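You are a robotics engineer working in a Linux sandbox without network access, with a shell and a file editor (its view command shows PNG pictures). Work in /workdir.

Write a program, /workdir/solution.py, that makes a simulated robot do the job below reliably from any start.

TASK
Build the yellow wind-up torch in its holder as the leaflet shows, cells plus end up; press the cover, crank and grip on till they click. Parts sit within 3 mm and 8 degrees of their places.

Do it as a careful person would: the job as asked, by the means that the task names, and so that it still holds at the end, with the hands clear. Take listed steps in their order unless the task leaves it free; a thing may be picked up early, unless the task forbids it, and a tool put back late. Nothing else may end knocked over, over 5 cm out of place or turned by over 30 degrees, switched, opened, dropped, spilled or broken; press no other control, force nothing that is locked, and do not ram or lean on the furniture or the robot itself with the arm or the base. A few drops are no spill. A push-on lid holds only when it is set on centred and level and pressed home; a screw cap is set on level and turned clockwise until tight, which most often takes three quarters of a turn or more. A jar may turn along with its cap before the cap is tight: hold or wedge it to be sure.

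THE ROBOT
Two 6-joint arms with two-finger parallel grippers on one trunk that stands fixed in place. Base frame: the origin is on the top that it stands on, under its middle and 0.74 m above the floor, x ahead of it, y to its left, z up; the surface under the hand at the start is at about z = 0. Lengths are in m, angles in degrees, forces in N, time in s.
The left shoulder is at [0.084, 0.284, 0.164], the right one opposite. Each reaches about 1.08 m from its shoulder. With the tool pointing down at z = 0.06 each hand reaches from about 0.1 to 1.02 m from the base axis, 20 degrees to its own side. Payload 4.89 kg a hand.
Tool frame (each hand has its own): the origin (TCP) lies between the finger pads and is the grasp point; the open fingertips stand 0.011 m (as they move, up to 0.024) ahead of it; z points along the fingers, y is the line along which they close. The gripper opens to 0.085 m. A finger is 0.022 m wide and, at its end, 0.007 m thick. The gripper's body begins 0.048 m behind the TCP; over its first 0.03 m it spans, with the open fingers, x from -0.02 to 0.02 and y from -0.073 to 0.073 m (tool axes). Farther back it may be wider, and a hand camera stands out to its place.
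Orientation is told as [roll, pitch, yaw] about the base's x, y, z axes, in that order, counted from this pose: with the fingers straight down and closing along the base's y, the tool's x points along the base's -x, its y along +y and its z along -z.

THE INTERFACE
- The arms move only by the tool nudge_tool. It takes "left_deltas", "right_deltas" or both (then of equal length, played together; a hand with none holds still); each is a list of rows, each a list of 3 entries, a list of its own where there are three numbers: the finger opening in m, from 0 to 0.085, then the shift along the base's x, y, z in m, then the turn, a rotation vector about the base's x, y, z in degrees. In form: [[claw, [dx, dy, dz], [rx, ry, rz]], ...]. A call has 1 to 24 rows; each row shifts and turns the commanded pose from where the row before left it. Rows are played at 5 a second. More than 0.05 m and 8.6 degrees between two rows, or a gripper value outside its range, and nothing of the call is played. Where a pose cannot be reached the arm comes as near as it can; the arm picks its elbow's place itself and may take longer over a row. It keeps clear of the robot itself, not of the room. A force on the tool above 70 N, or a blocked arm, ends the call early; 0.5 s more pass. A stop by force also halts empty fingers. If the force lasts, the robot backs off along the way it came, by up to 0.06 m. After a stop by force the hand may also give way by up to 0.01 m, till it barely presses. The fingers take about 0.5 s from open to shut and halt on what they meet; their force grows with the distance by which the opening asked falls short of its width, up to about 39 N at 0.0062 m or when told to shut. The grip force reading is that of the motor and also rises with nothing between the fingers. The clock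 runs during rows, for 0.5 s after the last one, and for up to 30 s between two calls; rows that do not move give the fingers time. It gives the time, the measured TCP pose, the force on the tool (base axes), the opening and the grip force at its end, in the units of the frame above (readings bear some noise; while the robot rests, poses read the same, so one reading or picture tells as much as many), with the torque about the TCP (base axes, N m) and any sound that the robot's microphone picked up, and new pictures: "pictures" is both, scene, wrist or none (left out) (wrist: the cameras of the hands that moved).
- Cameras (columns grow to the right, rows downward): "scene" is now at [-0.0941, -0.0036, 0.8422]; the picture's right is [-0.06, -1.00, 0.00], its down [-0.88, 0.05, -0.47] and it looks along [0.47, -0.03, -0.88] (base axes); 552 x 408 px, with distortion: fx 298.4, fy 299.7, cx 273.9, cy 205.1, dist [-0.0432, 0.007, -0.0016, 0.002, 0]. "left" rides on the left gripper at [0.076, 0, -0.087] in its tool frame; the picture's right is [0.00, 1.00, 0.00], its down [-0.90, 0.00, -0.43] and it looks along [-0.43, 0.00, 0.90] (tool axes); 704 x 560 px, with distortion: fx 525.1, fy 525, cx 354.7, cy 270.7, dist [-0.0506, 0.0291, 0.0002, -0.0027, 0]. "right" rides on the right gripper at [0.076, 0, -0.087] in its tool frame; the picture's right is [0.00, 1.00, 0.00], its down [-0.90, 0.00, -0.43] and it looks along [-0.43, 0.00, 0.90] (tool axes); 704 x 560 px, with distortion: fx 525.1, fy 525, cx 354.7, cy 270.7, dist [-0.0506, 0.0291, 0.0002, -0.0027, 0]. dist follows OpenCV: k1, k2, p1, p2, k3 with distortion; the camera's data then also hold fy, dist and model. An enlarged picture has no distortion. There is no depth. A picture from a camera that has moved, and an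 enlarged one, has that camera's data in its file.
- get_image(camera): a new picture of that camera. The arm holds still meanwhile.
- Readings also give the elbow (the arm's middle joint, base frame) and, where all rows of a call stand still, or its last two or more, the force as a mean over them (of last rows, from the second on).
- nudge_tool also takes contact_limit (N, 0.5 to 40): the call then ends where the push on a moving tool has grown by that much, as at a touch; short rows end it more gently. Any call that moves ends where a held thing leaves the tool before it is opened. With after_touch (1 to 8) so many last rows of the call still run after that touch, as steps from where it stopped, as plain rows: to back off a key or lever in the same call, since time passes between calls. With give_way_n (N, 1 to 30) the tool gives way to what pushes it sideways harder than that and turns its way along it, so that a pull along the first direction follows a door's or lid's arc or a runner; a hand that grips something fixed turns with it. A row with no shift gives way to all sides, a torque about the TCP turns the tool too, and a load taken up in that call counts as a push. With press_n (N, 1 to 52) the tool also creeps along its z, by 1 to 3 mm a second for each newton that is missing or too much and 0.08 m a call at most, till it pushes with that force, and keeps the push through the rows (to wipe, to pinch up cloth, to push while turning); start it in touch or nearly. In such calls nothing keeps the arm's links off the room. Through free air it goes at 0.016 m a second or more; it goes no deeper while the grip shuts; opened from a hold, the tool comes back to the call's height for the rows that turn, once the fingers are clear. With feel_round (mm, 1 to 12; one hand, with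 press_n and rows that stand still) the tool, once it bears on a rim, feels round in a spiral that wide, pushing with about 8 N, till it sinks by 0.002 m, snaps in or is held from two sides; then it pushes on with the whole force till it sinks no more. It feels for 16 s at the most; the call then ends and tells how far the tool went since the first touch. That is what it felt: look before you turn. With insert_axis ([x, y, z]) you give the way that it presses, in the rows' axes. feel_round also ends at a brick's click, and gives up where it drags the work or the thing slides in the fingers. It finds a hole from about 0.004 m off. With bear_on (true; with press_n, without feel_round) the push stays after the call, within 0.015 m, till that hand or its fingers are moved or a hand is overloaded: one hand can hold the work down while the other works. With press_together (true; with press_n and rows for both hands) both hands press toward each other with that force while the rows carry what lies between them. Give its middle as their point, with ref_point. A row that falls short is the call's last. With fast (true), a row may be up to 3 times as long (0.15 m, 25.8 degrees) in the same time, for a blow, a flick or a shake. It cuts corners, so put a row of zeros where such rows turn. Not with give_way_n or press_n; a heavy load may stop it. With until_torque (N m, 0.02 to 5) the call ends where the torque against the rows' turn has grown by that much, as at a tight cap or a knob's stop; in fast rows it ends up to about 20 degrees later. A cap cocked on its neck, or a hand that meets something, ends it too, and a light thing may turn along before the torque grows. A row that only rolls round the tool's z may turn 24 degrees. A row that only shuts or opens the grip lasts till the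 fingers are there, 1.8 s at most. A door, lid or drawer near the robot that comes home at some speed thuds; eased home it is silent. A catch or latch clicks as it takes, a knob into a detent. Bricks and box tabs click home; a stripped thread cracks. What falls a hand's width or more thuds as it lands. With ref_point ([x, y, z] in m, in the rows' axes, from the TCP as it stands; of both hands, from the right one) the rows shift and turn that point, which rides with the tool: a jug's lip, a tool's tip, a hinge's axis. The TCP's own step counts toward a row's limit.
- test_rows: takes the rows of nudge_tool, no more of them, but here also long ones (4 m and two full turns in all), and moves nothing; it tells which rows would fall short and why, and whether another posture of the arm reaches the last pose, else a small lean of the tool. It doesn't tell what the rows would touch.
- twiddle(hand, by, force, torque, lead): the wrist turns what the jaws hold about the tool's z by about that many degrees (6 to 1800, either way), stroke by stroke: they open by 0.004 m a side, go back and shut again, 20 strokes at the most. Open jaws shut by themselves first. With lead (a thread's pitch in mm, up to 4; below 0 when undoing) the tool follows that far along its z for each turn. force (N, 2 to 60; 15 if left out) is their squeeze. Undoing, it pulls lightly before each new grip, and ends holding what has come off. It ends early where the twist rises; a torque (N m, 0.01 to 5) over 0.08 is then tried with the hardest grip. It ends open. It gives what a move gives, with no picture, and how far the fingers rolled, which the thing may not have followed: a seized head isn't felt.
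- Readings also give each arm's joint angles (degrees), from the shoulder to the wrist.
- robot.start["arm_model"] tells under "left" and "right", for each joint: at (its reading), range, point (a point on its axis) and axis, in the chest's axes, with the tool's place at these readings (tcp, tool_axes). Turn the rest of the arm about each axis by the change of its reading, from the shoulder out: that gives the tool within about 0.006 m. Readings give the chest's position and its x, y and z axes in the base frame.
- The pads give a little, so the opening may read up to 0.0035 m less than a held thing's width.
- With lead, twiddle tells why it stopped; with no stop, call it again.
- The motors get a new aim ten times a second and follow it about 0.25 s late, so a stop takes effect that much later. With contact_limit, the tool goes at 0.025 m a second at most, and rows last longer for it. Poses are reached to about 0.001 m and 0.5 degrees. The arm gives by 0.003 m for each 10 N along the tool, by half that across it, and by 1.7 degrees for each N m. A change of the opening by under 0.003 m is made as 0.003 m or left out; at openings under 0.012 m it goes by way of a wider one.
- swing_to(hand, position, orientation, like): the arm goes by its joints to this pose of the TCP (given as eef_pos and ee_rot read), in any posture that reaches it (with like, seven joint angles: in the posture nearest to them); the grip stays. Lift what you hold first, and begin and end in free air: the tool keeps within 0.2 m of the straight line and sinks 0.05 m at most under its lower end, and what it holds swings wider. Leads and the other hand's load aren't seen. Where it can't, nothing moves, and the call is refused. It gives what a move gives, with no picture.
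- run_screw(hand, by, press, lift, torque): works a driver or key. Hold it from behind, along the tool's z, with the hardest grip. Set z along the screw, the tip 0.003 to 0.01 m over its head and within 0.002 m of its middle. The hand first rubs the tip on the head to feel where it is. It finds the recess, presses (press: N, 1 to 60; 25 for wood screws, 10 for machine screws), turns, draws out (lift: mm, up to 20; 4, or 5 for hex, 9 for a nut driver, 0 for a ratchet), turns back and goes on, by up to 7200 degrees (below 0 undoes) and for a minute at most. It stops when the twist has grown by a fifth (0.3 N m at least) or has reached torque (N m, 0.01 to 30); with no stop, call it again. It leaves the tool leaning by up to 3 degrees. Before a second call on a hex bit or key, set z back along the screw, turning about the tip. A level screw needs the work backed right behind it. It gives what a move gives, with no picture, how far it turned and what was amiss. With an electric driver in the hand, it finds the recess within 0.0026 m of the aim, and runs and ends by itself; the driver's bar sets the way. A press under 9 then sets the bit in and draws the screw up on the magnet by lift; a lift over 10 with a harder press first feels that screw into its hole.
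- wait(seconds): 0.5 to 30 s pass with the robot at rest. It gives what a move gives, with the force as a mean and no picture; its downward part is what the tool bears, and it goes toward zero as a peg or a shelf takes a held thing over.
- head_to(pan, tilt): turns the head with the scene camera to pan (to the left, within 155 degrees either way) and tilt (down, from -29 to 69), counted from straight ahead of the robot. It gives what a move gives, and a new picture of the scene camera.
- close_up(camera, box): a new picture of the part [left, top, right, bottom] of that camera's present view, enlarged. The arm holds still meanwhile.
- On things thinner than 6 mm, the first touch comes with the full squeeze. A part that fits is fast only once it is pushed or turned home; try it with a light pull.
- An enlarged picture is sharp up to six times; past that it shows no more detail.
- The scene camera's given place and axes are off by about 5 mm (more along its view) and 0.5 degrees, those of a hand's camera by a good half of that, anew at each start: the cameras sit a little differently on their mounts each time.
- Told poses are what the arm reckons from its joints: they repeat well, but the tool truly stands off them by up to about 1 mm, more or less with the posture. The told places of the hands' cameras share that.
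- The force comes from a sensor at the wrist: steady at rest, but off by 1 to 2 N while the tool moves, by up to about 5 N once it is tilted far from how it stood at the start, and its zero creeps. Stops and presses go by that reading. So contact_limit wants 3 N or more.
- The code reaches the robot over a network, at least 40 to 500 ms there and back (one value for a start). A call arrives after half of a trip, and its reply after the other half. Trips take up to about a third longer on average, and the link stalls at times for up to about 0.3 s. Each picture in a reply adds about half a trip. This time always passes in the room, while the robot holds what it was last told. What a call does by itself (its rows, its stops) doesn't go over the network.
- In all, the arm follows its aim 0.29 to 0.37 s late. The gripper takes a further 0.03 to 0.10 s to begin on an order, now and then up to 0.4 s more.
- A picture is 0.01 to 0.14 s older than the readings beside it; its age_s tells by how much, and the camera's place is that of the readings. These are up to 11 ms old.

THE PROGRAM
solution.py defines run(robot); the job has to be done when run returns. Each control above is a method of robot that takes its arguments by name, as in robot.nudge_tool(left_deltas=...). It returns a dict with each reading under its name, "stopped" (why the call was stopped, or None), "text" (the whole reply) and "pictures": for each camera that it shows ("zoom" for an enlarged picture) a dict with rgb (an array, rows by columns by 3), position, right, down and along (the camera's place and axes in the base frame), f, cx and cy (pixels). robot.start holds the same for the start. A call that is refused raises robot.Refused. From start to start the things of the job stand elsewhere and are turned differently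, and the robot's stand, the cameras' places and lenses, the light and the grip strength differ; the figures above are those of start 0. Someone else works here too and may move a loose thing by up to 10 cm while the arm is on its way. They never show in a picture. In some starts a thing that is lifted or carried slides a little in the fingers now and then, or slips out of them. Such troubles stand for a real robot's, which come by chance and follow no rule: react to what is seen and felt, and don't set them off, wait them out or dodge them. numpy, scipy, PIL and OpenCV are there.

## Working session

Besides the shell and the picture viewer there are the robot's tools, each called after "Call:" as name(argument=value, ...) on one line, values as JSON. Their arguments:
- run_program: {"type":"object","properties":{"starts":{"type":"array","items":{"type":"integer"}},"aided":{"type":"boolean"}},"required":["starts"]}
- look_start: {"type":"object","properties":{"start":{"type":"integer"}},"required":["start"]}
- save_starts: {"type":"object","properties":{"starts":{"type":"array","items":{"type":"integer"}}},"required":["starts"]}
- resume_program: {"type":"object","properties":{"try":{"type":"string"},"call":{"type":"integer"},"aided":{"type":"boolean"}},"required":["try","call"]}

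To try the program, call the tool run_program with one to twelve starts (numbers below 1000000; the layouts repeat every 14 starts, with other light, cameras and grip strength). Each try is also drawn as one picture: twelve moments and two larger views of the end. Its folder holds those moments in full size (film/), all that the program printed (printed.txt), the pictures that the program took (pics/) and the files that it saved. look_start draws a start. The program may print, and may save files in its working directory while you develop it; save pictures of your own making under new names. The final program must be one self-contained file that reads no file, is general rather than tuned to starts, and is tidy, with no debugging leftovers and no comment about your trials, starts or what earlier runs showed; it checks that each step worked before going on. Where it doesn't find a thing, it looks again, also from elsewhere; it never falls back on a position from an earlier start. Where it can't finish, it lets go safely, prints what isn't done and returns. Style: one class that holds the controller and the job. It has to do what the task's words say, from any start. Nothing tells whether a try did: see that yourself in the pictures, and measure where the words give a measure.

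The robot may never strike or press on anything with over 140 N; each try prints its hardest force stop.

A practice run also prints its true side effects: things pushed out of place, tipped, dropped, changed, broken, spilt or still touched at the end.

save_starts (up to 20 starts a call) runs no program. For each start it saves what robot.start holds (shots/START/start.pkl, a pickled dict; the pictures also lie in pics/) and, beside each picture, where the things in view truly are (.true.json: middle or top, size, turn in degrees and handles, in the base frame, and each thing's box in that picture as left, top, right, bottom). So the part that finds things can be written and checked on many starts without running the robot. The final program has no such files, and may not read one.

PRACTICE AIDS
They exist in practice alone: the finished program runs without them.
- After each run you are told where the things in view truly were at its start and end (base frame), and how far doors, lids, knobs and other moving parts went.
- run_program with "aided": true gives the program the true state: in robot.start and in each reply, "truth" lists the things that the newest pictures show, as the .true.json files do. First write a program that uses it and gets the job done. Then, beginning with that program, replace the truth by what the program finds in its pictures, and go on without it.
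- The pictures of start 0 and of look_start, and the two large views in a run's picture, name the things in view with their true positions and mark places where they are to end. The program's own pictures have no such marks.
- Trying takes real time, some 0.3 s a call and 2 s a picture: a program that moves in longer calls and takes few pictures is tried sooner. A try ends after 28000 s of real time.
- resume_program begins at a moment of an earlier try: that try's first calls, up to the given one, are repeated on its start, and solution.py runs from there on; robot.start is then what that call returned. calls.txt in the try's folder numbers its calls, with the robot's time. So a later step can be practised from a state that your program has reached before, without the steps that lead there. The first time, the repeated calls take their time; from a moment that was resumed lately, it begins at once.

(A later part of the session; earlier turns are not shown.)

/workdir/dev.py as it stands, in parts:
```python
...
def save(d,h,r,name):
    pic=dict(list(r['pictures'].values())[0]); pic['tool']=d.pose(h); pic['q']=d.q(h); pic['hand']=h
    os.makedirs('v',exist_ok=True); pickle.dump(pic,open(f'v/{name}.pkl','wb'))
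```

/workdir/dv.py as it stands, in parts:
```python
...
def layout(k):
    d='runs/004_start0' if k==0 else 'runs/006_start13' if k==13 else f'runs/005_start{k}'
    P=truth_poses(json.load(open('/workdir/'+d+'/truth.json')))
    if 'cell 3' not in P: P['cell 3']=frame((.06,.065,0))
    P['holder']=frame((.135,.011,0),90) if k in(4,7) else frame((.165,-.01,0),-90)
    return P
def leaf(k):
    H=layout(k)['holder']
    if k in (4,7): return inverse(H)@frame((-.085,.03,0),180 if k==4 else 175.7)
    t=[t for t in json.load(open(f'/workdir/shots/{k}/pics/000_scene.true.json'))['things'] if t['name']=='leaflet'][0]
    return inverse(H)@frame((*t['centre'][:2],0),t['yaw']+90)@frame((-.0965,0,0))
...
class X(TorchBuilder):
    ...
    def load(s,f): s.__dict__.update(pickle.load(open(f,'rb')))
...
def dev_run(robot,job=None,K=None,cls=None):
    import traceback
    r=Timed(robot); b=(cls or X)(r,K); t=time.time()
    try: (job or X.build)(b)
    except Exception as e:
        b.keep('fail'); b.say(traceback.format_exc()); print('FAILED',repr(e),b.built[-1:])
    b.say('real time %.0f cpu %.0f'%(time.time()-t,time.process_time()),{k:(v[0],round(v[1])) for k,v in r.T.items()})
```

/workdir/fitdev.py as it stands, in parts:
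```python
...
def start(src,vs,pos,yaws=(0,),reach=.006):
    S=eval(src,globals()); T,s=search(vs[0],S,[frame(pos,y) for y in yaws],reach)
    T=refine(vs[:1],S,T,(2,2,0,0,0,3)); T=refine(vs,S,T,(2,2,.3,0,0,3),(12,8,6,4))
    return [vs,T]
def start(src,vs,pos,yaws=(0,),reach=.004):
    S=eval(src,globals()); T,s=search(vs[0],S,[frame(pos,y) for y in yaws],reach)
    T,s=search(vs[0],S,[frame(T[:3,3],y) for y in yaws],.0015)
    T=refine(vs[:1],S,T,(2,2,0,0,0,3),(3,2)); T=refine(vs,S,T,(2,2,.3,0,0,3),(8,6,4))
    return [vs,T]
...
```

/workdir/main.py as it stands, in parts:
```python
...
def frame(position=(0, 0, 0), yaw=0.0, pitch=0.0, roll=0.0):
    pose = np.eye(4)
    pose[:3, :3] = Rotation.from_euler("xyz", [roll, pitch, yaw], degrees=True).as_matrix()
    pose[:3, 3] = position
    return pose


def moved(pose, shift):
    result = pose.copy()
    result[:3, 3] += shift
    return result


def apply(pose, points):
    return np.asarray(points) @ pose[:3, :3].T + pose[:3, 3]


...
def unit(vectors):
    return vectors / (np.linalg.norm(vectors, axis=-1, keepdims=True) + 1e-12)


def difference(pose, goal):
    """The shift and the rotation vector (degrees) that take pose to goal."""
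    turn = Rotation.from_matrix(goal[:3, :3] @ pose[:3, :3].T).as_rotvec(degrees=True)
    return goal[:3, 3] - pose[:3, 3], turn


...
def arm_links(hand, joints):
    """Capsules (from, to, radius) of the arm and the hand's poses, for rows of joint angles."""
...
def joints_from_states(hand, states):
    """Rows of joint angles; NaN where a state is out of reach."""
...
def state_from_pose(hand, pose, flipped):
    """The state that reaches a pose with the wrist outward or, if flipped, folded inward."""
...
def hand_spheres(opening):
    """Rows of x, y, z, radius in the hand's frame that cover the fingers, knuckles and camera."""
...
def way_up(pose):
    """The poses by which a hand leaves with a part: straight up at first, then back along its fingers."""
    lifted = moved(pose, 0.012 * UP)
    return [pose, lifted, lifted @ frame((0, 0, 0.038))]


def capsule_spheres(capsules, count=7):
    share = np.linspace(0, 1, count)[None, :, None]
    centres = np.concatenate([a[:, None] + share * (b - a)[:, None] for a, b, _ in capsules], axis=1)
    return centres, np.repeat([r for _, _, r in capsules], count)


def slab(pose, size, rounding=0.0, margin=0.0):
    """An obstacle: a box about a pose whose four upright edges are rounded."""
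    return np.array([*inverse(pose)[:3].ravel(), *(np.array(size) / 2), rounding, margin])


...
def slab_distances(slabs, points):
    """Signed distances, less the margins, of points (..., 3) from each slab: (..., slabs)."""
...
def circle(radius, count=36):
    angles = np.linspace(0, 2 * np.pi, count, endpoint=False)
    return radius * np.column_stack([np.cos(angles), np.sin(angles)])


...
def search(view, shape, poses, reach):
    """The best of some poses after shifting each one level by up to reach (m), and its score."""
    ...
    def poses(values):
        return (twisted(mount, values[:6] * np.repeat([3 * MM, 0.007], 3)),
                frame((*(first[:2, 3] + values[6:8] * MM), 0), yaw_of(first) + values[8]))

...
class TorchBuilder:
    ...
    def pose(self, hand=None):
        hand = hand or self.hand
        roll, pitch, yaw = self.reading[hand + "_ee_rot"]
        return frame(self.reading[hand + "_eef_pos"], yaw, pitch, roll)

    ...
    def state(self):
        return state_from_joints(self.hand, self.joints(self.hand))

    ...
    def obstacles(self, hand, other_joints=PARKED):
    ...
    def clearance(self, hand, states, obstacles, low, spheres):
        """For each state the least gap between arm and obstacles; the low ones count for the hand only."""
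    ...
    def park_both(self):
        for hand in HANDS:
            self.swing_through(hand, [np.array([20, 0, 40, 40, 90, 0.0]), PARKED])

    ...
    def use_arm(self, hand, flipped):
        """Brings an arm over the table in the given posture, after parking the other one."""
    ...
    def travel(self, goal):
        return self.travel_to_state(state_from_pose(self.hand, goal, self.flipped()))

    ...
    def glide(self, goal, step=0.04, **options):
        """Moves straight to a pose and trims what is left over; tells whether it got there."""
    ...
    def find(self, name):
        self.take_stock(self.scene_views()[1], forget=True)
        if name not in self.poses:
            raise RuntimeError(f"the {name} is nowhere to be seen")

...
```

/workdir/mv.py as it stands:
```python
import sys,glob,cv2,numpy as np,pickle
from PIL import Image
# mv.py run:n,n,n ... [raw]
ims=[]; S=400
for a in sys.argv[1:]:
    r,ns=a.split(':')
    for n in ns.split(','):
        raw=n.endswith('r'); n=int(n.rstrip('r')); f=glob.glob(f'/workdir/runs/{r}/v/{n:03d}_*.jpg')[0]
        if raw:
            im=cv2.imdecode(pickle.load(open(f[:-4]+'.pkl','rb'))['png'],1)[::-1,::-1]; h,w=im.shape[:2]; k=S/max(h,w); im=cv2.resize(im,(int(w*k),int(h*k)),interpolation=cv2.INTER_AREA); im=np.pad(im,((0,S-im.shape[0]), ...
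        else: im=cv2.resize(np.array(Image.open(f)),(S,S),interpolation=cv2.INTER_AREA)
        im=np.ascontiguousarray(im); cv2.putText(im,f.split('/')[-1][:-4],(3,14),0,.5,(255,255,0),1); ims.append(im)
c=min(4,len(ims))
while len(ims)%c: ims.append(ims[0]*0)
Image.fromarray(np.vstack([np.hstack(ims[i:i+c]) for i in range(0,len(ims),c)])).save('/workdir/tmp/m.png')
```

View /workdir/tmp/m.png

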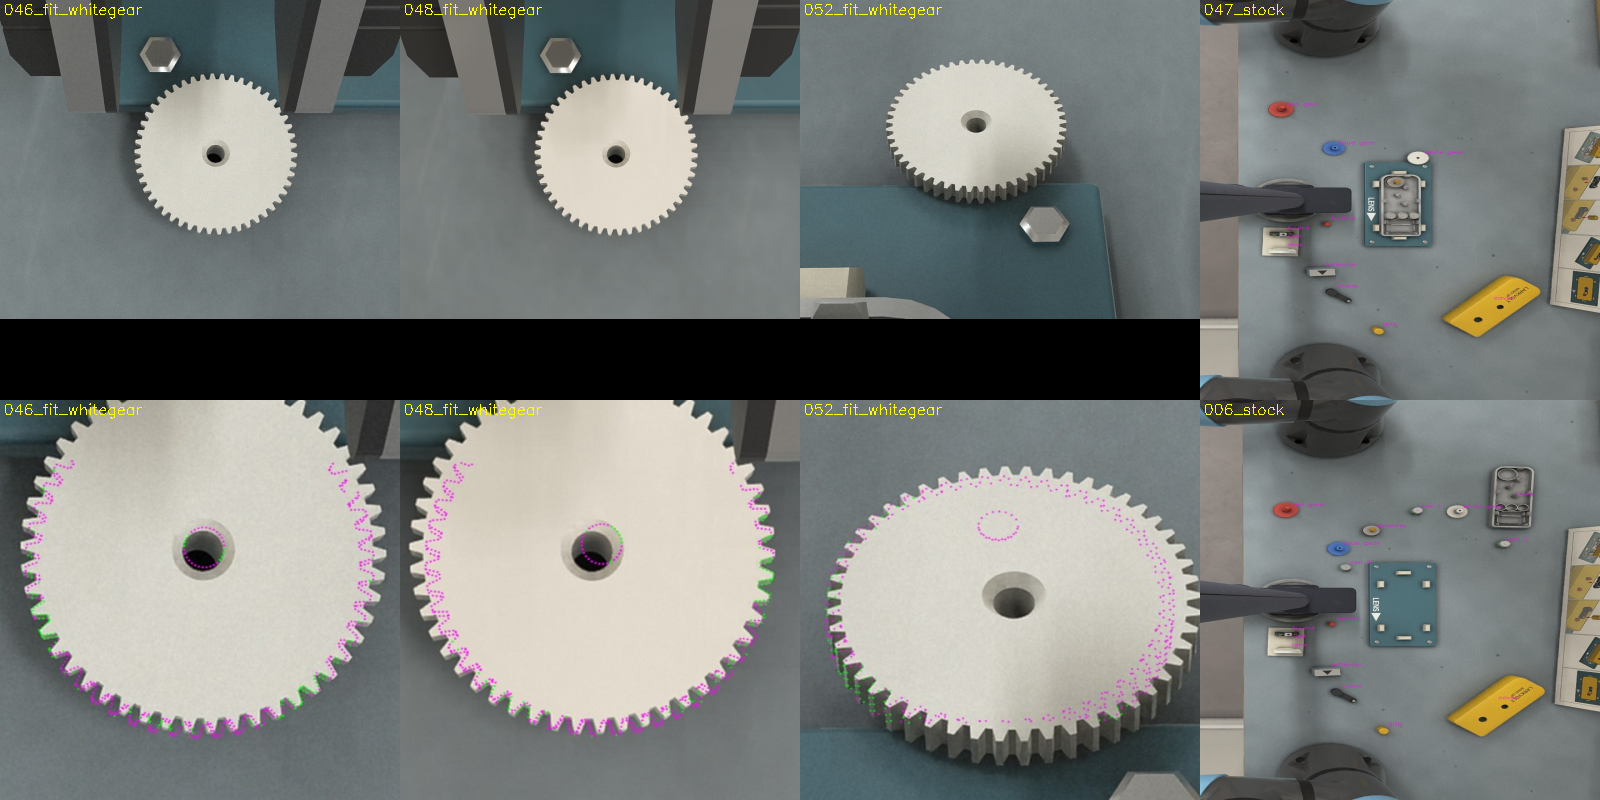

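```bash
cd /workdir; awk '{ for(i=1;i<=NF;i++) if ($i ~ /^[0-9.]+$/) {}; print }' runs/017_start14/calls.txt | cut -c1-260 | grep -E "^ *[0-9]+ " | head -3; grep -nE "(61[5-9]|62[0-9]|63[0-2])\.[0-9] ?s" runs/017_start14/calls.txt | cut -c1-300 | head -30
```

```text
1 2.2 s swing_to
2 4.3 s swing_to
3 6.3 s swing_to
409:409 623.7 s nudge_tool
410:410 624.6 s nudge_tool
411:411 625.7 s wait
412:412 625.8 s close_up
413:413 627.3 s nudge_tool
414:414 628.4 s nudge_tool
415:415 629.5 s nudge_tool
```

```bash
cd /workdir; tail -8 runs/017_start18/calls.txt | cut -c1-300; python mv.py 017_start21:9,10,9r,10r 017_start15:9,9r 017_start18:103,102r
```

```text
496 987.3 s nudge_tool
497 987.7 s close_up
498 990.1 s nudge_tool
499 991.8 s nudge_tool
500 993.5 s nudge_tool
501 998.4 s nudge_tool
502 999.7 s nudge_tool
503 1001.2 s nudge_tool
```

View /workdir/tmp/m.png

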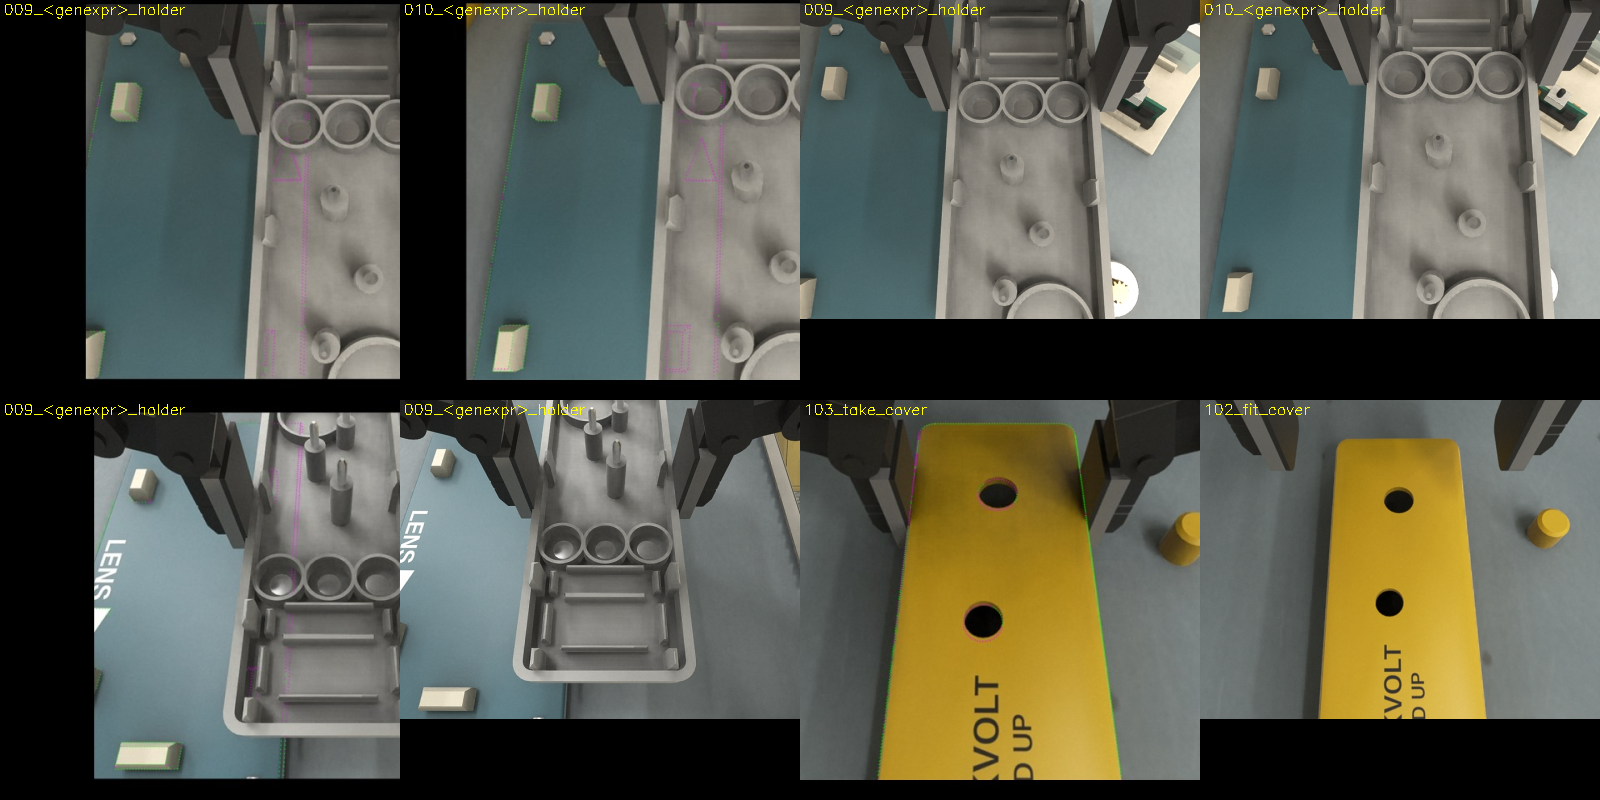

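```bash
cd /workdir; cat > solution.py <<'E'
import sys; sys.path.insert(0,'/workdir')
from dv import *
def job(b):
    b.poses['holder']=layout(0)['holder']; b.leaflet=leaf(0)
    b.park_both(); b.use_arm('left',False)
    crank=frame((.061,-.313,0),-14.7)
    for g in (frame((.0297,.0017,.0344),-80,20),):
        ps=way_up(crank@g)[::-1]
        b.opening['left']=.017
        print(b.travel(ps[0]))
        rows=[[.017,list(map(float,s)),list(map(float,t))] for s,t in [difference(b.pose(),ps[1]),difference(ps[1],ps[2])]]
        r=b.robot.test_rows(left_deltas=rows)
        print({k:v for k,v in r.items() if k!='pictures'})
        print(b.glide(ps[1],.005,contact_limit=6)); print(b.reading['text'])
        print(b.clearance('left',[state_from_pose('left',p,False) for p in ps],b.obstacles('left'),[],hand_spheres(.017)))
def run(robot): dev_run(robot,job)
E
```

```text
(no output)
```

Call:
run_program(starts=[14], aided=true)

```text
start 14: the program ran to its end; ended at 29 s after 12 calls; force stops 0; side effects: none; picture: runs/018_start14/film.png
truly, at the start (base frame, m): bottom case middle [0.267, 0.268, 0.016], turned -87.0 degrees; dynamo middle [0.151, 0.136, 0.01], turned -91.0 degrees; white gear middle [0.198, 0.127, 0.006], turned -83.0 degrees; blue gear middle [0.053, 0.172, 0.006], turned -63.0 degrees; switch board middle [0.004, -0.151, 0.018], turned -74.0 degrees; triple reflector middle [0.197, -0.217, 0.013], turned -111.0 degrees; flat lens middle [0.015, -0.189, 0.018], turned -74.0 degrees; top cover middle [0.267, -0.309, 0.014], turned -87.0 degrees; gear carton middle [0.53, 0.44, 0.065], turned -87.0 degrees; leaflet middle [0.427, 0.084, 0.133], turned -88.0 degrees; dynamo carton middle [0.54, -0.41, 0.05],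 turned -94.0 degrees
truly, at the end (base frame, m): bottom case middle [0.267, 0.268, 0.016], turned -87.0 degrees; short cell middle [0.087, 0.081, 0.009], turned -103.0 degrees; short cell middle [0.242, 0.131, 0.009], turned -32.0 degrees; short cell middle [0.208, 0.23, 0.009], turned 35.0 degrees; dynamo middle [0.151, 0.136, 0.01], turned -91.0 degrees; white gear middle [0.198, 0.127, 0.006], turned -83.0 degrees; blue gear middle [0.053, 0.172, 0.006], turned -63.0 degrees; red gear middle [0.157, 0.295, 0.013], turned -104.0 degrees; switch board middle [0.004, -0.151, 0.018], turned -74.0 degrees; triple reflector middle [0.197, -0.217, 0.013], turned -111.0 degrees; flat lens middle [0.015, -0.189, 0.018], turned -74.0 degrees; top cover middle [0.267, -0.309, 0.014], turned -87.0 degrees; crank arm middle [0.075, -0.316, 0.008], turned -15.0 degrees; crank grip middle [0.069, -0.202, 0.008], turned -87.0 degrees; slotted rest middle [0.01, -0.17, 0.005], turned -74.0 degrees
 here)', 'left hand would fall short': 'row 1, 2 (row 1: the arm would meet the other arm; short by 0.063 m and 8.0 degrees; no clear posture reaches the last pose from here)', 'truth': [{'name': 'bottom case', 'centre': [0.267, 0.268, 0.016], 'size': [0.145, 0.056, 0.032], 'yaw': -87.0, 'tilt': 0, 'foot_top_z': [0.0, 0.032]}, {'name': 'dynamo', 'centre': [0.151, 0.136, 0.01], 'size': [0.024, 0.024, 0.02], 'yaw': -91.0, 'tilt': 0, 'foot_top_z': [0.0, 0.02]}, {'name': 'white gear', 'centre': [0.198, 0.127, 0.006], 'size': [0.029, 0.029, 0.012], 'yaw': -83.0, 'tilt': 0, 'foot_top_z': [0.0, 0.012]}, {'name': 'blue gear', 'centre': [0.053, 0.172, 0.006], 'size': [0.031, 0.031, 0.012], 'yaw': -63.0, 'tilt': 0, 'foot_top_z': [0.0, 0.012]}, {'name': 'switch board', 'centre': [0.004, -0.151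, 0.018], 'size': [0.008, 0.034, 0.028], 'yaw': -74.0, 'tilt': 0, 'foot_top_z': [0.004, 0.032]}, {'name': 'triple reflector', 'centre': [0.197, -0.217, 0.013], 'size': [0.015, 0.036, 0.026], 'yaw': -111.0, 'tilt': 0, 'foot_top_z': [0.0, 0.026]}, {'name': 'flat lens', 'centre': [0.015, -0.189, 0.018], 'size': [0.006, 0.038, 0.028], 'yaw': -74.0, 'tilt': 0, 'foot_top_z': [0.004, 0.032]}, {'name': 'top cover', 'centre': [0.267, -0.309, 0.014], 'size': [0.145, 0.056, 0.027], 'yaw': -87.0, 'tilt': 0, 'foot_top_z': [0.0, 0.027]}, {'name': 'leaflet', 'centre': [0.427, 0.084, 0.133], 'size': [0.42, 0.193, 0.265], 'yaw': -88.0, 'tilt': 0, 'foot_top_z': [0.0, 0.265]}, {'name': 'slotted rest', 'centre': [0.01, -0.17, 0.005], 'size': [0.068, 0.052, 0.009], 'yaw': -74.0, 'tilt': 0, 'foot_top_z': [0.0, 0.009]}]}
False
clock: 29.3
left_eef_pos: [0.11, -0.2607, 0.0577]
left_ee_rot: [1.3, 16.4, -87.5]
left_contact_force: [1.7, 0.5, -0.1]
left_mean force: [1.75, 0.28, -0.06]
left_ft_torque: [-0.1, 0.26, 0.05]
left_gripper_width: 0.0163
left_grasp_force: 0.1
left_joint angles: [76.1, 42.2, 0.0, 72.2, 98.5, 94.5, -11.0]
left_elbow: [0.122, 0.141, 0.4791]
right_eef_pos: [-0.0578, -0.2272, 0.7306]
right_ee_rot: [-0.1, 0.0, 85.1]
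right_contact_force: [-0.1, 0.1, 0.2]
right_mean force: [-0.18, 0.01, -0.03]
right_ft_torque: [-0.02, -0.01, 0.0]
right_gripper_width: 0.0852
right_grasp_force: 0.0
right_joint angles: [85.3, 0.3, 0.0, 11.6, 11.8, 90.1, 0.2]
right_elbow: [0.0532, -0.417, 0.5889]
left joints allow a turn about the tool's z of: [0.0, -110.0]
chest position: [-0.0, 0.0001, 0.164]
chest axes: [[1.0, 0.0, 0.0], [0.0, 1.0, 0.0], [0.0, 0.0, 1.0]]
head pan, tilt: [-12.5, 63.4]
[-0.063 -0.064 -0.064]
```

```bash
cd /workdir; cat > solution.py <<'E'
import sys; sys.path.insert(0,'/workdir')
from dv import *
def job(b):
    b.poses['holder']=frame((3,3,0)); b.leaflet=leaf(0)
    b.park_both(); R=np.random.default_rng(1); out=[]
    for hand,fl in (('left',False),('left',True),('right',True),('right',False)):
        b.use_arm(hand,fl); obs=b.obstacles(hand); n=0; s0=b.state()
        while n<(260 if not fl else 160):
            op=R.choice([.017,.024,.068]); sp=hand_spheres(op)
            p=frame((R.uniform(-.06,.26),R.uniform(-.36,.36),R.uniform(.022,.08)),R.uniform(-180,180),R.choice([0,0,0,10,-10,20,-20,30,-30,42,-42]))
            s=state_from_pose(hand,p,fl); c=b.clearance(hand,[s],obs,[],sp)[0]
            if not -.022<c<.02: continue
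            # come from a clear pose nearby
            best=None
            for k in range(30):
                q=moved(p,unit(R.normal(size=3)*(1,1,.5)+(0,0,.3))*.04); q[2,3]=max(q[2,3],.03)
                s1=state_from_pose(hand,q,fl); c1=b.clearance(hand,[s1],obs,[],sp)[0]
                if abs(s1[5]-s[5])<60 and (best is None or c1>best[0]): best=c1,s1
            if best is None or best[0]<.008: continue
            s1=best[1]; mid=s1.copy(); mid[:3]=(.24,s1[1]*.7,.11); ok=False
            for path in ([s0,s1],[s0,mid,s1]):
                st=np.vstack([np.linspace(a,c_,11)[1:] for a,c_ in zip(path,path[1:])])
                if b.clearance(hand,st,obs,[],sp).min()>.004: ok=True; break
            if not ok: continue
            ps=[b.pose(),*arm_links(hand,joints_from_states(hand,np.vstack([st,s])))[1]]
            rows=[[float(op),*[list(map(float,v)) for v in difference(a,c_)]] for a,c_ in zip(ps,ps[1:])]
            try: r=b.robot.test_rows(**{hand+'_deltas':rows}); t=r['text']
            except b.robot.Refused as e: t='REF '+str(e)
            out.append(dict(hand=hand,fl=fl,op=op,pose=p,state=s,c=c,c1=best[0],n=len(rows),text=t)); n+=1
        pickle.dump(out,open('probe.pkl','wb'))
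def run(robot): dev_run(robot,job)
E
```

```text
(no output)
```

Call:
run_program(starts=[14], aided=true)

```text
start 14: the program ran to its end; ended at 151 s after 876 calls; force stops 0; side effects: none; picture: runs/019_start14/film.png
truly, at the start (base frame, m): bottom case middle [0.267, 0.268, 0.016], turned -87.0 degrees; dynamo middle [0.151, 0.136, 0.01], turned -91.0 degrees; white gear middle [0.198, 0.127, 0.006], turned -83.0 degrees; blue gear middle [0.053, 0.172, 0.006], turned -63.0 degrees; switch board middle [0.004, -0.151, 0.018], turned -74.0 degrees; triple reflector middle [0.197, -0.217, 0.013], turned -111.0 degrees; flat lens middle [0.015, -0.189, 0.018], turned -74.0 degrees; top cover middle [0.267, -0.309, 0.014], turned -87.0 degrees; gear carton middle [0.53, 0.44, 0.065], turned -87.0 degrees; leaflet middle [0.427, 0.084, 0.133], turned -88.0 degrees; dynamo carton middle [0.54, -0.41, 0.05], turned -94.0 degrees
truly, at the end (base frame, m): bottom case middle [0.267, 0.268, 0.016], turned -87.0 degrees; short cell middle [0.242, 0.131, 0.009], turned -32.0 degrees; dynamo middle [0.151, 0.136, 0.01], turned -91.0 degrees; white gear middle [0.198, 0.127, 0.006], turned -83.0 degrees; blue gear middle [0.053, 0.172, 0.006], turned -63.0 degrees; red gear middle [0.157, 0.295, 0.013], turned -104.0 degrees; switch board middle [0.004, -0.151, 0.018], turned -74.0 degrees; triple reflector middle [0.197, -0.217, 0.013], turned -111.0 degrees; flat lens middle [0.015, -0.189, 0.018], turned -74.0 degrees; top cover middle [0.267, -0.309, 0.014], turned -87.0 degrees; crank arm middle [0.075, -0.316, 0.008], turned -15.0 degrees; leaflet middle [0.427, 0.084, 0.133], turned -88.0 degrees; slotted rest middle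 [0.01, -0.17, 0.005], turned -74.0 degrees
```

```bash
cd /workdir; cat > tmp/p1.py <<'E'
import sys; sys.path.insert(0,'/workdir')
from dv import *
import re,collections
D=pickle.load(open('runs/019_start14/probe.pkl','rb'))
print(collections.Counter(re.sub(r'[\d.]+','#',d['text'])[:230] for d in D).most_common(8))
b=X(SimpleNamespace(start=pickle.load(open(f'shots/0/start.pkl','rb')))); b.poses={'holder':frame((3,3,0))}; b.leaflet=leaf(0)
rows=[]
for d in D:
    hand=d['hand']; m=re.search(hand+r' hand would fall short: row ([\d, ]+)\((.*)\)',d['text'])
    bad=None
    if m: bad=[int(x) for x in re.findall(r'\d+',m.group(1))]; why=m.group(2)
    obs=b.obstacles(hand); sp=hand_spheres(d['op']); caps,ps=arm_links(hand,joints_from_states(hand,d['state'])); arm,ar=capsule_spheres(caps)
    c=np.vstack([arm[0],apply(ps[0],sp[:,:3])]); r=np.hstack([ar,sp[:,3]])
    G=slab_distances(obs,c)-r[:,None]; i,j=np.unravel_index(G.argmin(),G.shape)
    rows.append((d['c'],G.min(),int(i),int(j),bad,d['n'],why[:70] if bad else '',hand,d['fl']))
by=collections.defaultdict(list)
for r in rows:
    key=(r[3] if abs(r[0]-r[1])<1e-6 else 'own/base', 'link%d'%(r[2]//7) if r[2]<49 else 'cam' if r[2]<52 else 'fing')
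    by[key].append(r)
for k in sorted(by,key=str):
    v=by[k]; f=[round(r[0]*1000) for r in v if r[4]]; ok=[round(r[0]*1000) for r in v if not r[4]]
    print(k,len(v),'fail top',sorted(f)[::-1][:10],'ok low',sorted(ok)[:5])
print([(round(r[0]*1000),r[2:]) for r in rows if r[4] and r[0]>0.004][:30])
E
python tmp/p1.py
```

```text
[('every row is in reach', 543), ("right hand would fall short: row # (row #: the arm would meet the robot's body; short by # m and # degrees; no clear posture reaches the last pose from here)", 29), ("left hand would fall short: row # (row #: the arm would meet the robot's body; short by # m and # degrees; no clear posture reaches the last pose from here; it does with the tool turned by [#, #, #] degrees about the base axes)", 27), ("left hand would fall short: row # (row #: the arm would meet the robot's body; short by # m and # degrees; no clear posture reaches the last pose from here; it does with the tool turned by [#, #, -#] degrees about the base axes)", 24), ("right hand would fall short: row # (row #: the arm would meet the robot's body; short by # m and # degrees; no clear posture reaches the last pose from here; it does with the tool turned by [-#, -#, #] degrees about the base axes)", 22), ("left hand would fall short: row # (row #: the arm would meet the robot's body; short by # m and # degrees; no clear posture reaches the last pose from here)", 21), ("right hand would fall short: row # (row #: the arm would meet the robot's body; short by # m and # degrees; no clear posture reaches the last pose from here; it does with the tool turned by [-#, #, #] degrees about the base axes)", 18), ("right hand would fall short: row # (row #: the arm would meet the robot's body; short by # m and # degrees; no clear posture reaches the last pose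 from here; it does with the tool turned by [#, #, #] degrees about the base axes)", 18)]
('own/base', 'cam') 32 fail top [19, 17, 16, 12, 9, 9, 8, 6, 6, 3] ok low [6, 10, 15, 15, 15]
('own/base', 'fing') 72 fail top [18, 18, 17, 17, 16, 14, 14, 13, 13, 13] ok low [-5, -1, 1, 5, 8]
('own/base', 'link0') 36 fail top [18, 17, 16, 14, 14, 13, 12, 10, 9, 8] ok low [3, 5, 8, 13, 13]
('own/base', 'link1') 1 fail top [-19] ok low []
('own/base', 'link2') 16 fail top [18, 3, 2, -3, -6, -11, -14, -19, -19, -19] ok low [-7, -2, 10, 12, 13]
('own/base', 'link3') 2 fail top [7] ok low [-11]
('own/base', 'link4') 5 fail top [10, -12, -15, -21] ok low [12]
('own/base', 'link5') 30 fail top [15, 15, 11, 7, 4, -1, -4, -4, -6, -6] ok low [-17, -15, 7, 7, 9]
('own/base', 'link6') 7 fail top [9, -2, -13, -16] ok low [11, 17, 19]
(0, 'fing') 31 fail top [7, 7, 3, -5, -7, -8, -11, -13, -17, -17] ok low [-16, -15, -9, -5, -1]
(1, 'cam') 4 fail top [] ok low [-8, -6, 9, 17]
(1, 'fing') 30 fail top [-3, -5, -6, -8, -8, -8, -15, -15, -15, -16] ok low [-7, -7, -6, -1, 1]
(11, 'cam') 10 fail top [-6, -15, -16, -19] ok low [-4, -3, -1, -1, 1]
(11, 'fing') 14 fail top [11, 10, 5, -4, -5, -7, -8, -15, -15, -17] ok low []
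(11, 'link5') 4 fail top [-17] ok low [-12, -6, -2]
(11, 'link6') 4 fail top [-14, -17, -22] ok low [13]
(12, 'cam') 54 fail top [9, 9, 7, 6, 3, 3, 2, -2, -3, -3] ok low [-9, -6, -4, -2, -1]
(12, 'fing') 23 fail top [18, 10, 8, 8, 7, 0, 0, 0, -1, -3] ok low [8, 19]
(12, 'link6') 7 fail top [5, -8, -18] ok low [-3, -3, 12, 16]
(13, 'link5') 1 fail top [] ok low [3]
(13, 'link6') 1 fail top [-10] ok low []
(2, 'cam') 61 fail top [-9] ok low [-22, -21, -19, -17, -17]
(2, 'fing') 151 fail top [-5, -6, -6, -7, -10, -12, -12, -13, -14, -16] ok low [-21, -20, -19, -19, -19]
(2, 'link5') 7 fail top [14, -4] ok low [-1, 4, 10, 10, 19]
(2, 'link6') 7 fail top [-19] ok low [-14, -11, -10, 0, 3]
(3, 'cam') 5 fail top [] ok low [-11, -2, -1, 3, 17]
(3, 'fing') 11 fail top [-6, -9, -13] ok low [-11, -9, -4, 1, 7]
(4, 'cam') 27 fail top [-10, -21] ok low [-22, -21, -20, -19, -18]
(4, 'fing') 8 fail top [-3, -14, -15, -17, -19, -20] ok low [3, 18]
(4, 'link2') 36 fail top [14, -2, -7, -8, -11, -15] ok low [-18, -18, -14, -14, -11]
(4, 'link3') 16 fail top [6, 2, -5, -15] ok low [-9, -1, 1, 5, 5]
(4, 'link4') 3 fail top [] ok low [-5, 1, 5]
(4, 'link5') 108 fail top [15, 8, -14, -15, -16, -17, -18, -19, -19, -19] ok low [-21, -21, -20, -19, -18]
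(4, 'link6') 16 fail top [-11, -22] ok low [-22, -20, -11, -10, -6]
[(4, (94, 0, [11], 11, "row 11: the arm would meet the robot's body; short by 0.016 m and 0.0 ", 'left', False)), (16, (95, 3, [11], 11, "row 11: the arm would meet the robot's body; short by 0.004 m and 0.0 ", 'left', False)), (9, (49, 12, [21], 21, "row 21: the arm would meet the robot's body; short by 0.038 m and 0.0 ", 'left', False)), (17, (6, 1, [11], 11, "row 11: the arm would meet the robot's body; short by 0.005 m and 0.0 ", 'left', False)), (11, (70, 2, [11], 11, "row 11: the arm would meet the robot's body; short by 0.005 m and 0.0 ", 'left', False)), (16, (49, 1, [11], 11, "row 11: the arm would meet the robot's body; short by 0.009 m and 0.0 ", 'left', False)), (7, (52, 0, [11], 11, "row 11: the arm would meet the robot's body; short by 0.012 m and 0.0 ", 'left', False)), (8, (35, 4, [20, 21], 21, "row 20: the arm would meet the robot's body; short by 0.011 m and 1.0 ", 'left', False)), (18, (93, 0, [11], 11, "row 11: the arm would meet the robot's body; short by 0.006 m and 0.0 ", 'left', False)), (14, (95, 2, [11], 11, "row 11: the arm would meet the robot's body; short by 0.011 m and 0.0 ", 'left', False)), (5, (95, 11, [11], 11, "row 11: the arm would meet the robot's body; short by 0.016 m and 0.0 ", 'left', False)), (10, (68, 11, [11], 11, "row 11: the arm would meet the robot's body; short by 0.01 m and 0.0 d", 'left', False)), (8, (49, 2, [11], 11, "row 11: the arm would meet the robot's body; short by 0.011 m and 0.0 ", 'left', False)), (15, (35, 4, [20], 21, "row 20: the arm would meet the robot's body; short by 0.022 m and 2.0 ", 'left', False)), (6, (51, 3, [11], 11, "row 11: the arm would meet the robot's body; short by 0.014 m and 0.0 ", 'left', False)), (11, (68, 11, [11], 11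, "row 11: the arm would meet the robot's body; short by 0.028 m and 0.0 ", 'left', False)), (7, (89, 2, [11], 11, "row 11: the arm would meet the robot's body; short by 0.016 m and 0.0 ", 'left', False)), (6, (49, 2, [11], 11, "row 11: the arm would meet the robot's body; short by 0.014 m and 0.0 ", 'left', False)), (17, (90, 2, [11], 11, "row 11: the arm would meet the robot's body; short by 0.008 m and 0.0 ", 'left', False)), (19, (51, 2, [11], 11, "row 11: the arm would meet the robot's body; short by 0.006 m and 0.0 ", 'left', False)), (17, (92, 2, [11], 11, "row 11: the arm would meet the robot's body; short by 0.01 m and 0.0 d", 'left', False)), (8, (73, 12, [11], 11, "row 11: the arm would meet the robot's body; short by 0.01 m and 0.0 d", 'left', False)), (6, (49, 12, [11], 11, 'row 11: the arm would meet the other arm; short by 0.004 m and 0.0 deg', 'left', False)), (11, (80, 0, [11], 11, "row 11: the arm would meet the robot's body; short by 0.019 m and 0.0 ", 'left', False)), (7, (90, 3, [11], 11, "row 11: the arm would meet the robot's body; short by 0.009 m and 0.0 ", 'left', False)), (12, (6, 1, [11], 11, "row 11: the arm would meet the robot's body; short by 0.005 m and 0.0 ", 'left', False)), (5, (42, 12, [11], 11, 'row 11: the arm would meet the other arm; short by 0.007 m and 0.0 deg', 'left', False)), (14, (35, 2, [11], 11, "row 11: the arm would meet the robot's body; short by 0.017 m and 0.0 ", 'left', False)), (9, (49, 2, [11], 11, "row 11: the arm would meet the robot's body; short by 0.006 m and 0.0 ", 'left', False)), (14, (80, 11, [11], 11, "row 11: the arm would meet the robot's body; short by 0.017 m and 0.0 ", 'left', False))]
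```

```bash
cd /workdir; cat > tmp/p2.py <<'E'
import sys; sys.path.insert(0,'/workdir')
from dv import *
import re,collections
from scipy.optimize import minimize, differential_evolution
D=pickle.load(open('runs/019_start14/probe.pkl','rb'))
S=[]
for d in D:
    hand=d['hand']; m=re.search(hand+r' hand would fall short: row ([\d, ]+)\((.*)\)',d['text'])
    bad=[int(x) for x in re.findall(r'\d+',m.group(1))] if m else []
    if bad and bad[0]!=d['n']: continue
    why=re.search(r'row \d+: ([^;]*)',d['text']).group(1) if bad else ''
    sp=hand_spheres(d['op']); caps,ps=arm_links(hand,joints_from_states(hand,d['state'])); arm,ar=capsule_spheres(caps)
    c=np.vstack([arm[0],apply(ps[0],sp[:,:3])])*MIRROR[hand]; r=np.hstack([ar,sp[:,3]])
    S.append((c,r,why,d))
print(collections.Counter(s[2] for s in S))
C=np.array([s[0] for s in S]); Rr=np.array([s[1] for s in S]); W=np.array([s[2] for s in S]); bad=W!=''
pickle.dump((C,Rr,W),open('tmp/probe.pkl','wb'))
# near bases
import matplotlib; matplotlib.use('Agg'); import matplotlib.pyplot as P
E
python tmp/p2.py; cat > tmp/p3.py <<'E'
import sys; sys.path.insert(0,'/workdir')
from dv import *
C,R,W=pickle.load(open('tmp/probe.pkl','rb'))
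body=np.char.find(W,'body')>=0; ok=W==''
im=np.full((900,1500,3),255,np.uint8)
for k,(cx,cy) in enumerate(((.06,-.42),(.06,.42))):
  for c,r,b,o in zip(C,R,body,ok):
    c=c[35:]; r=r[35:]
    if k==0 and c[-1,1]>-.15 or k==1 and c[-1,1]<.15: continue
    d=np.hypot(c[:,0]-cx,c[:,1]-cy)-r; d[c[:,2]-r>.11]=9; i=d.argmin()
    if d[i]>.16: continue
    col=(255,0,0) if b else (0,160,0) if o else (0,0,255)
    u=unit(c[i,:2]-(cx,cy))*d[i]
    cv2.circle(im,(int(370+750*k+u[0]*2000),int(250+(1 if k==0 else -1)*u[1]*2000-200)),3,col,-1)
    cv2.circle(im,(int(50+750*k+d[i]*4000),int(880-c[i,2]*3000)),3,col,-1)
  for rr in (.076,.1,.12): cv2.circle(im,(370+750*k,50),int(rr*2000),(150,150,150)); cv2.line(im,(int(50+750*k+rr*4000),450),(int(50+750*k+rr*4000),880),(150,150,150))
Image.fromarray(im).save('tmp/m.png')
E
python tmp/p3.py
```

```text
Counter({'': 543, "the arm would meet the robot's body": 236, 'the arm would meet the other arm': 28})Traceback (most recent call last):
  File "/workdir/tmp/p2.py", line 19, in <module>
    import matplotlib; matplotlib.use('Agg'); import matplotlib.pyplot as P
    ^^^^^^^^^^^^^^^^^
ModuleNotFoundError: No module named 'matplotlib'
```

View /workdir/tmp/m.png

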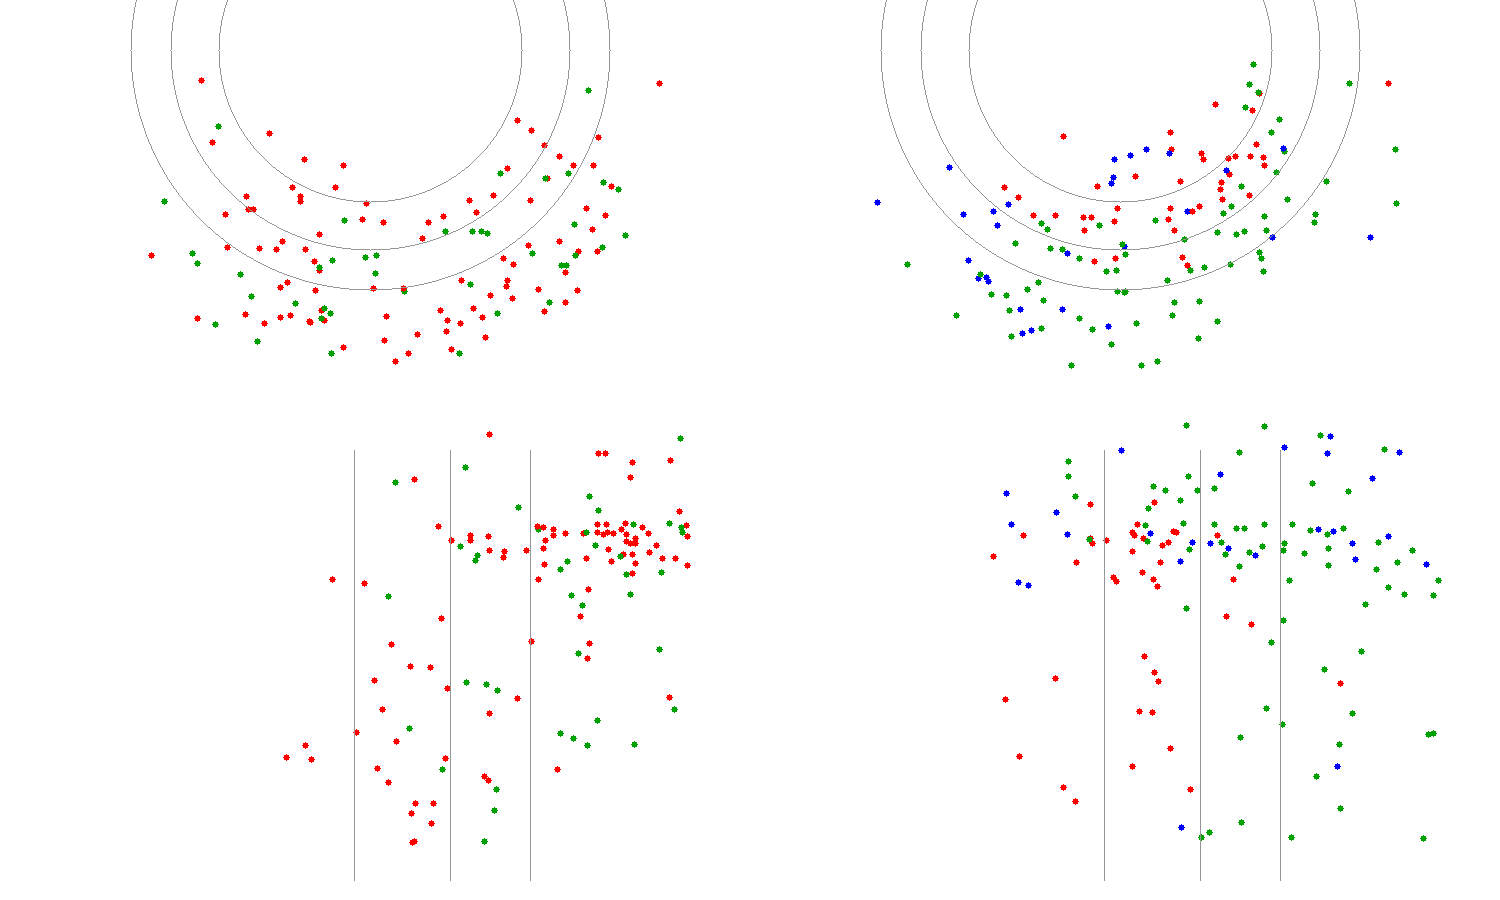

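```bash
cd /workdir; cat > tmp/p4.py <<'E'
import sys; sys.path.insert(0,'/workdir')
from dv import *
C,R,W=pickle.load(open('tmp/probe.pkl','rb'))
bad=W!=''
def seg(P,a,b):
    d=b-a; t=np.clip(((P-a[:,None])*d[:,None]).sum(-1)/(d*d).sum(-1)[:,None],0,1); return np.linalg.norm(P-a[:,None]-t[...,None]*d[:,None],axis=-1)
N=len(C); F={}
groups={'up':range(7,14),'elb':range(14,21),'fore':range(21,28),'w1':range(28,35),'w2':range(35,42),'w3':range(42,49),'cam':range(49,52),'fing':range(52,C.shape[1])}
obs={'ownped':rod((.06,-.42,0),(.06,-.42,.1),.076),'othped':rod((.06,.42,0),(.06,.42,.1),.076),'owncol':rod((.06,-.42,0),(.06,-.42,.23),.06),'othcol':rod((.06,.42,0),(.06,.42,.23),.06),
 'foot':rod((0,0,0),(0,0,.058),.05),'neck':rod((0,0,0),(0,0,.09),.04),'plate':slab(frame((-0.018, 0, 0.096)), (0.174, 0.053, 0.021), 0.004),'pole':rod((0,0,.1),(-.14,0,.84),.018)}
Dm={k:slab_distances([o],C)[...,0]-R for k,o in obs.items()}
oc=arm_links('left',PARKED)[0]
for k,n in ((0,'othsh'),(1,'othup'),(2,'othelb')): Dm[n]=seg(C,np.repeat(oc[k][0],N,0),np.repeat(oc[k][1],N,0))-R-oc[k][2]
for k,n in ((0,'ownsh'),(1,'ownup'),(3,'ownfore')): Dm[n]=seg(C,C[:,7*k],C[:,7*k+6])-R-R[:,7*k:7*k+1]
for k,d in Dm.items():
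    for g,ix in groups.items():
        if k.startswith('own') and g in('up','elb','fore'): continue
        if k=='ownfore' and g in('w1','w2'): continue
        F[k+'-'+g]=d[:,list(ix)].min(axis=1)*1000
left=bad.copy()
for it in range(22):
    best=None
    for k,f in F.items():
        for t in np.arange(-25,60):
            p=f<t; sc=(p&left).sum()-1.5*(p&~bad).sum()
            if best is None or sc>best[0]: best=sc,k,t,(p&left).sum(),(p&~bad).sum(),f[~bad].min()
    if best[0]<1: break
    print(best); left&=~(F[best[1]]<best[2])
print(left.sum())
for i in np.flatnonzero(left): print(W[i][-9:],sorted((round(f[i]),k) for k,f in F.items())[:3])
E
python tmp/p4.py
```

```text
(np.float64(65.5), 'ownsh-w3', np.int64(34), np.int64(73), np.int64(5), np.float64(18.63239902346081))
(np.float64(39.0), 'othped-fing', np.int64(22), np.int64(42), np.int64(2), np.float64(10.768184550819552))
(np.float64(33.5), 'ownsh-w1', np.int64(44), np.int64(41), np.int64(5), np.float64(35.168720182431734))
(np.float64(26.5), 'pole-fing', np.int64(18), np.int64(37), np.int64(7), np.float64(6.606456151767184))
(np.float64(7.5), 'othsh-w3', np.int64(18), np.int64(9), np.int64(1), np.float64(17.304134821058664))
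(np.float64(7.0), 'ownup-cam', np.int64(20), np.int64(7), np.int64(0), np.float64(20.027545696425474))
(np.float64(5.0), 'othup-cam', np.int64(25), np.int64(5), np.int64(0), np.float64(30.446162122940816))
(np.float64(3.0), 'ownped-w3', np.int64(54), np.int64(3), np.int64(0), np.float64(59.25719523272715))
(np.float64(3.0), 'othcol-cam', np.int64(3), np.int64(3), np.int64(0), np.float64(3.8220007498575432))
(np.float64(2.0), 'foot-fing', np.int64(-10), np.int64(2), np.int64(0), np.float64(-9.713478379003885))
(np.float64(2.0), 'othsh-fing', np.int64(19), np.int64(2), np.int64(0), np.float64(23.01579448012178))
(np.float64(2.0), 'ownsh-fing', np.int64(13), np.int64(2), np.int64(0), np.float64(18.63733173244332))
(np.float64(1.0), 'plate-w3', np.int64(-12), np.int64(1), np.int64(0), np.float64(-11.447623684722176))
(np.float64(1.0), 'plate-fing', np.int64(-17), np.int64(1), np.int64(0), np.float64(-16.7600047797107))
(np.float64(1.0), 'pole-w2', np.int64(-11), np.int64(1), np.int64(0), np.float64(-10.896104518959962))
(np.float64(1.0), 'othsh-fore', np.int64(58), np.int64(1), np.int64(0), np.float64(71.82091106867804))
(np.float64(1.0), 'othup-w2', np.int64(7), np.int64(1), np.int64(0), np.float64(10.815563623689815))
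33
ot's body [(-3, 'plate-fing'), (2, 'foot-fing'), (2, 'neck-fing')]
ot's body [(-13, 'plate-fing'), (14, 'foot-fing'), (17, 'neck-fing')]
ot's body [(3, 'neck-fing'), (9, 'foot-fing'), (13, 'plate-fing')]
ot's body [(5, 'plate-fing'), (13, 'foot-fing'), (13, 'neck-fing')]
ot's body [(13, 'foot-fing'), (15, 'plate-fing'), (23, 'neck-fing')]
ot's body [(-5, 'pole-w2'), (10, 'pole-w1'), (54, 'pole-fore')]
ot's body [(-9, 'pole-w2'), (9, 'pole-w1'), (77, 'othsh-cam')]
ot's body [(-5, 'plate-cam'), (-2, 'foot-fing'), (2, 'plate-w3')]
other arm [(4, 'othsh-cam'), (9, 'othcol-cam'), (24, 'othped-cam')]
ot's body [(-7, 'foot-fing'), (3, 'neck-fing'), (24, 'plate-cam')]
ot's body [(-5, 'foot-fing'), (5, 'neck-fing'), (29, 'plate-fing')]
ot's body [(-7, 'pole-w2'), (8, 'pole-w1'), (54, 'pole-fore')]
ot's body [(-2, 'plate-fing'), (3, 'foot-fing'), (13, 'neck-fing')]
ot's body [(14, 'ownped-fing'), (20, 'ownsh-fing'), (30, 'owncol-fing')]
ot's body [(18, 'plate-w2'), (27, 'neck-w2'), (30, 'pole-w2')]
ot's body [(-8, 'pole-w2'), (11, 'pole-w1'), (43, 'pole-cam')]
ot's body [(23, 'ownsh-fing'), (37, 'ownsh-w3'), (39, 'ownup-fing')]
ot's body [(-9, 'pole-w2'), (10, 'pole-w1'), (58, 'ownfore-w3')]
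ot's body [(-10, 'pole-w2'), (7, 'pole-w1'), (64, 'ownfore-w3')]
ot's body [(24, 'pole-elb'), (32, 'othped-fing'), (46, 'pole-up')]
ot's body [(12, 'plate-fing'), (13, 'foot-fing'), (18, 'neck-fing')]
ot's body [(-10, 'plate-fing'), (20, 'foot-fing'), (20, 'neck-fing')]
ot's body [(9, 'foot-fing'), (12, 'plate-fing'), (14, 'neck-fing')]
ot's body [(3, 'pole-elb'), (14, 'pole-up'), (20, 'ownfore-cam')]
ot's body [(8, 'pole-elb'), (18, 'pole-up'), (19, 'othup-w2')]
ot's body [(-11, 'pole-w2'), (9, 'pole-w1'), (37, 'neck-cam')]
ot's body [(26, 'ownsh-fing'), (32, 'ownup-w2'), (34, 'owncol-w1')]
ot's body [(-8, 'plate-fing'), (2, 'plate-w3'), (3, 'foot-fing')]
ot's body [(2, 'pole-elb'), (32, 'pole-up'), (47, 'othcol-w2')]
ot's body [(-3, 'plate-fing'), (-1, 'foot-fing'), (3, 'neck-fing')]
ot's body [(-4, 'pole-w2'), (-2, 'pole-w1'), (0, 'neck-fing')]
ot's body [(-9, 'pole-w2'), (8, 'pole-w1'), (60, 'othsh-cam')]
ot's body [(1, 'foot-fing'), (6, 'neck-fing'), (6, 'plate-cam')]
```

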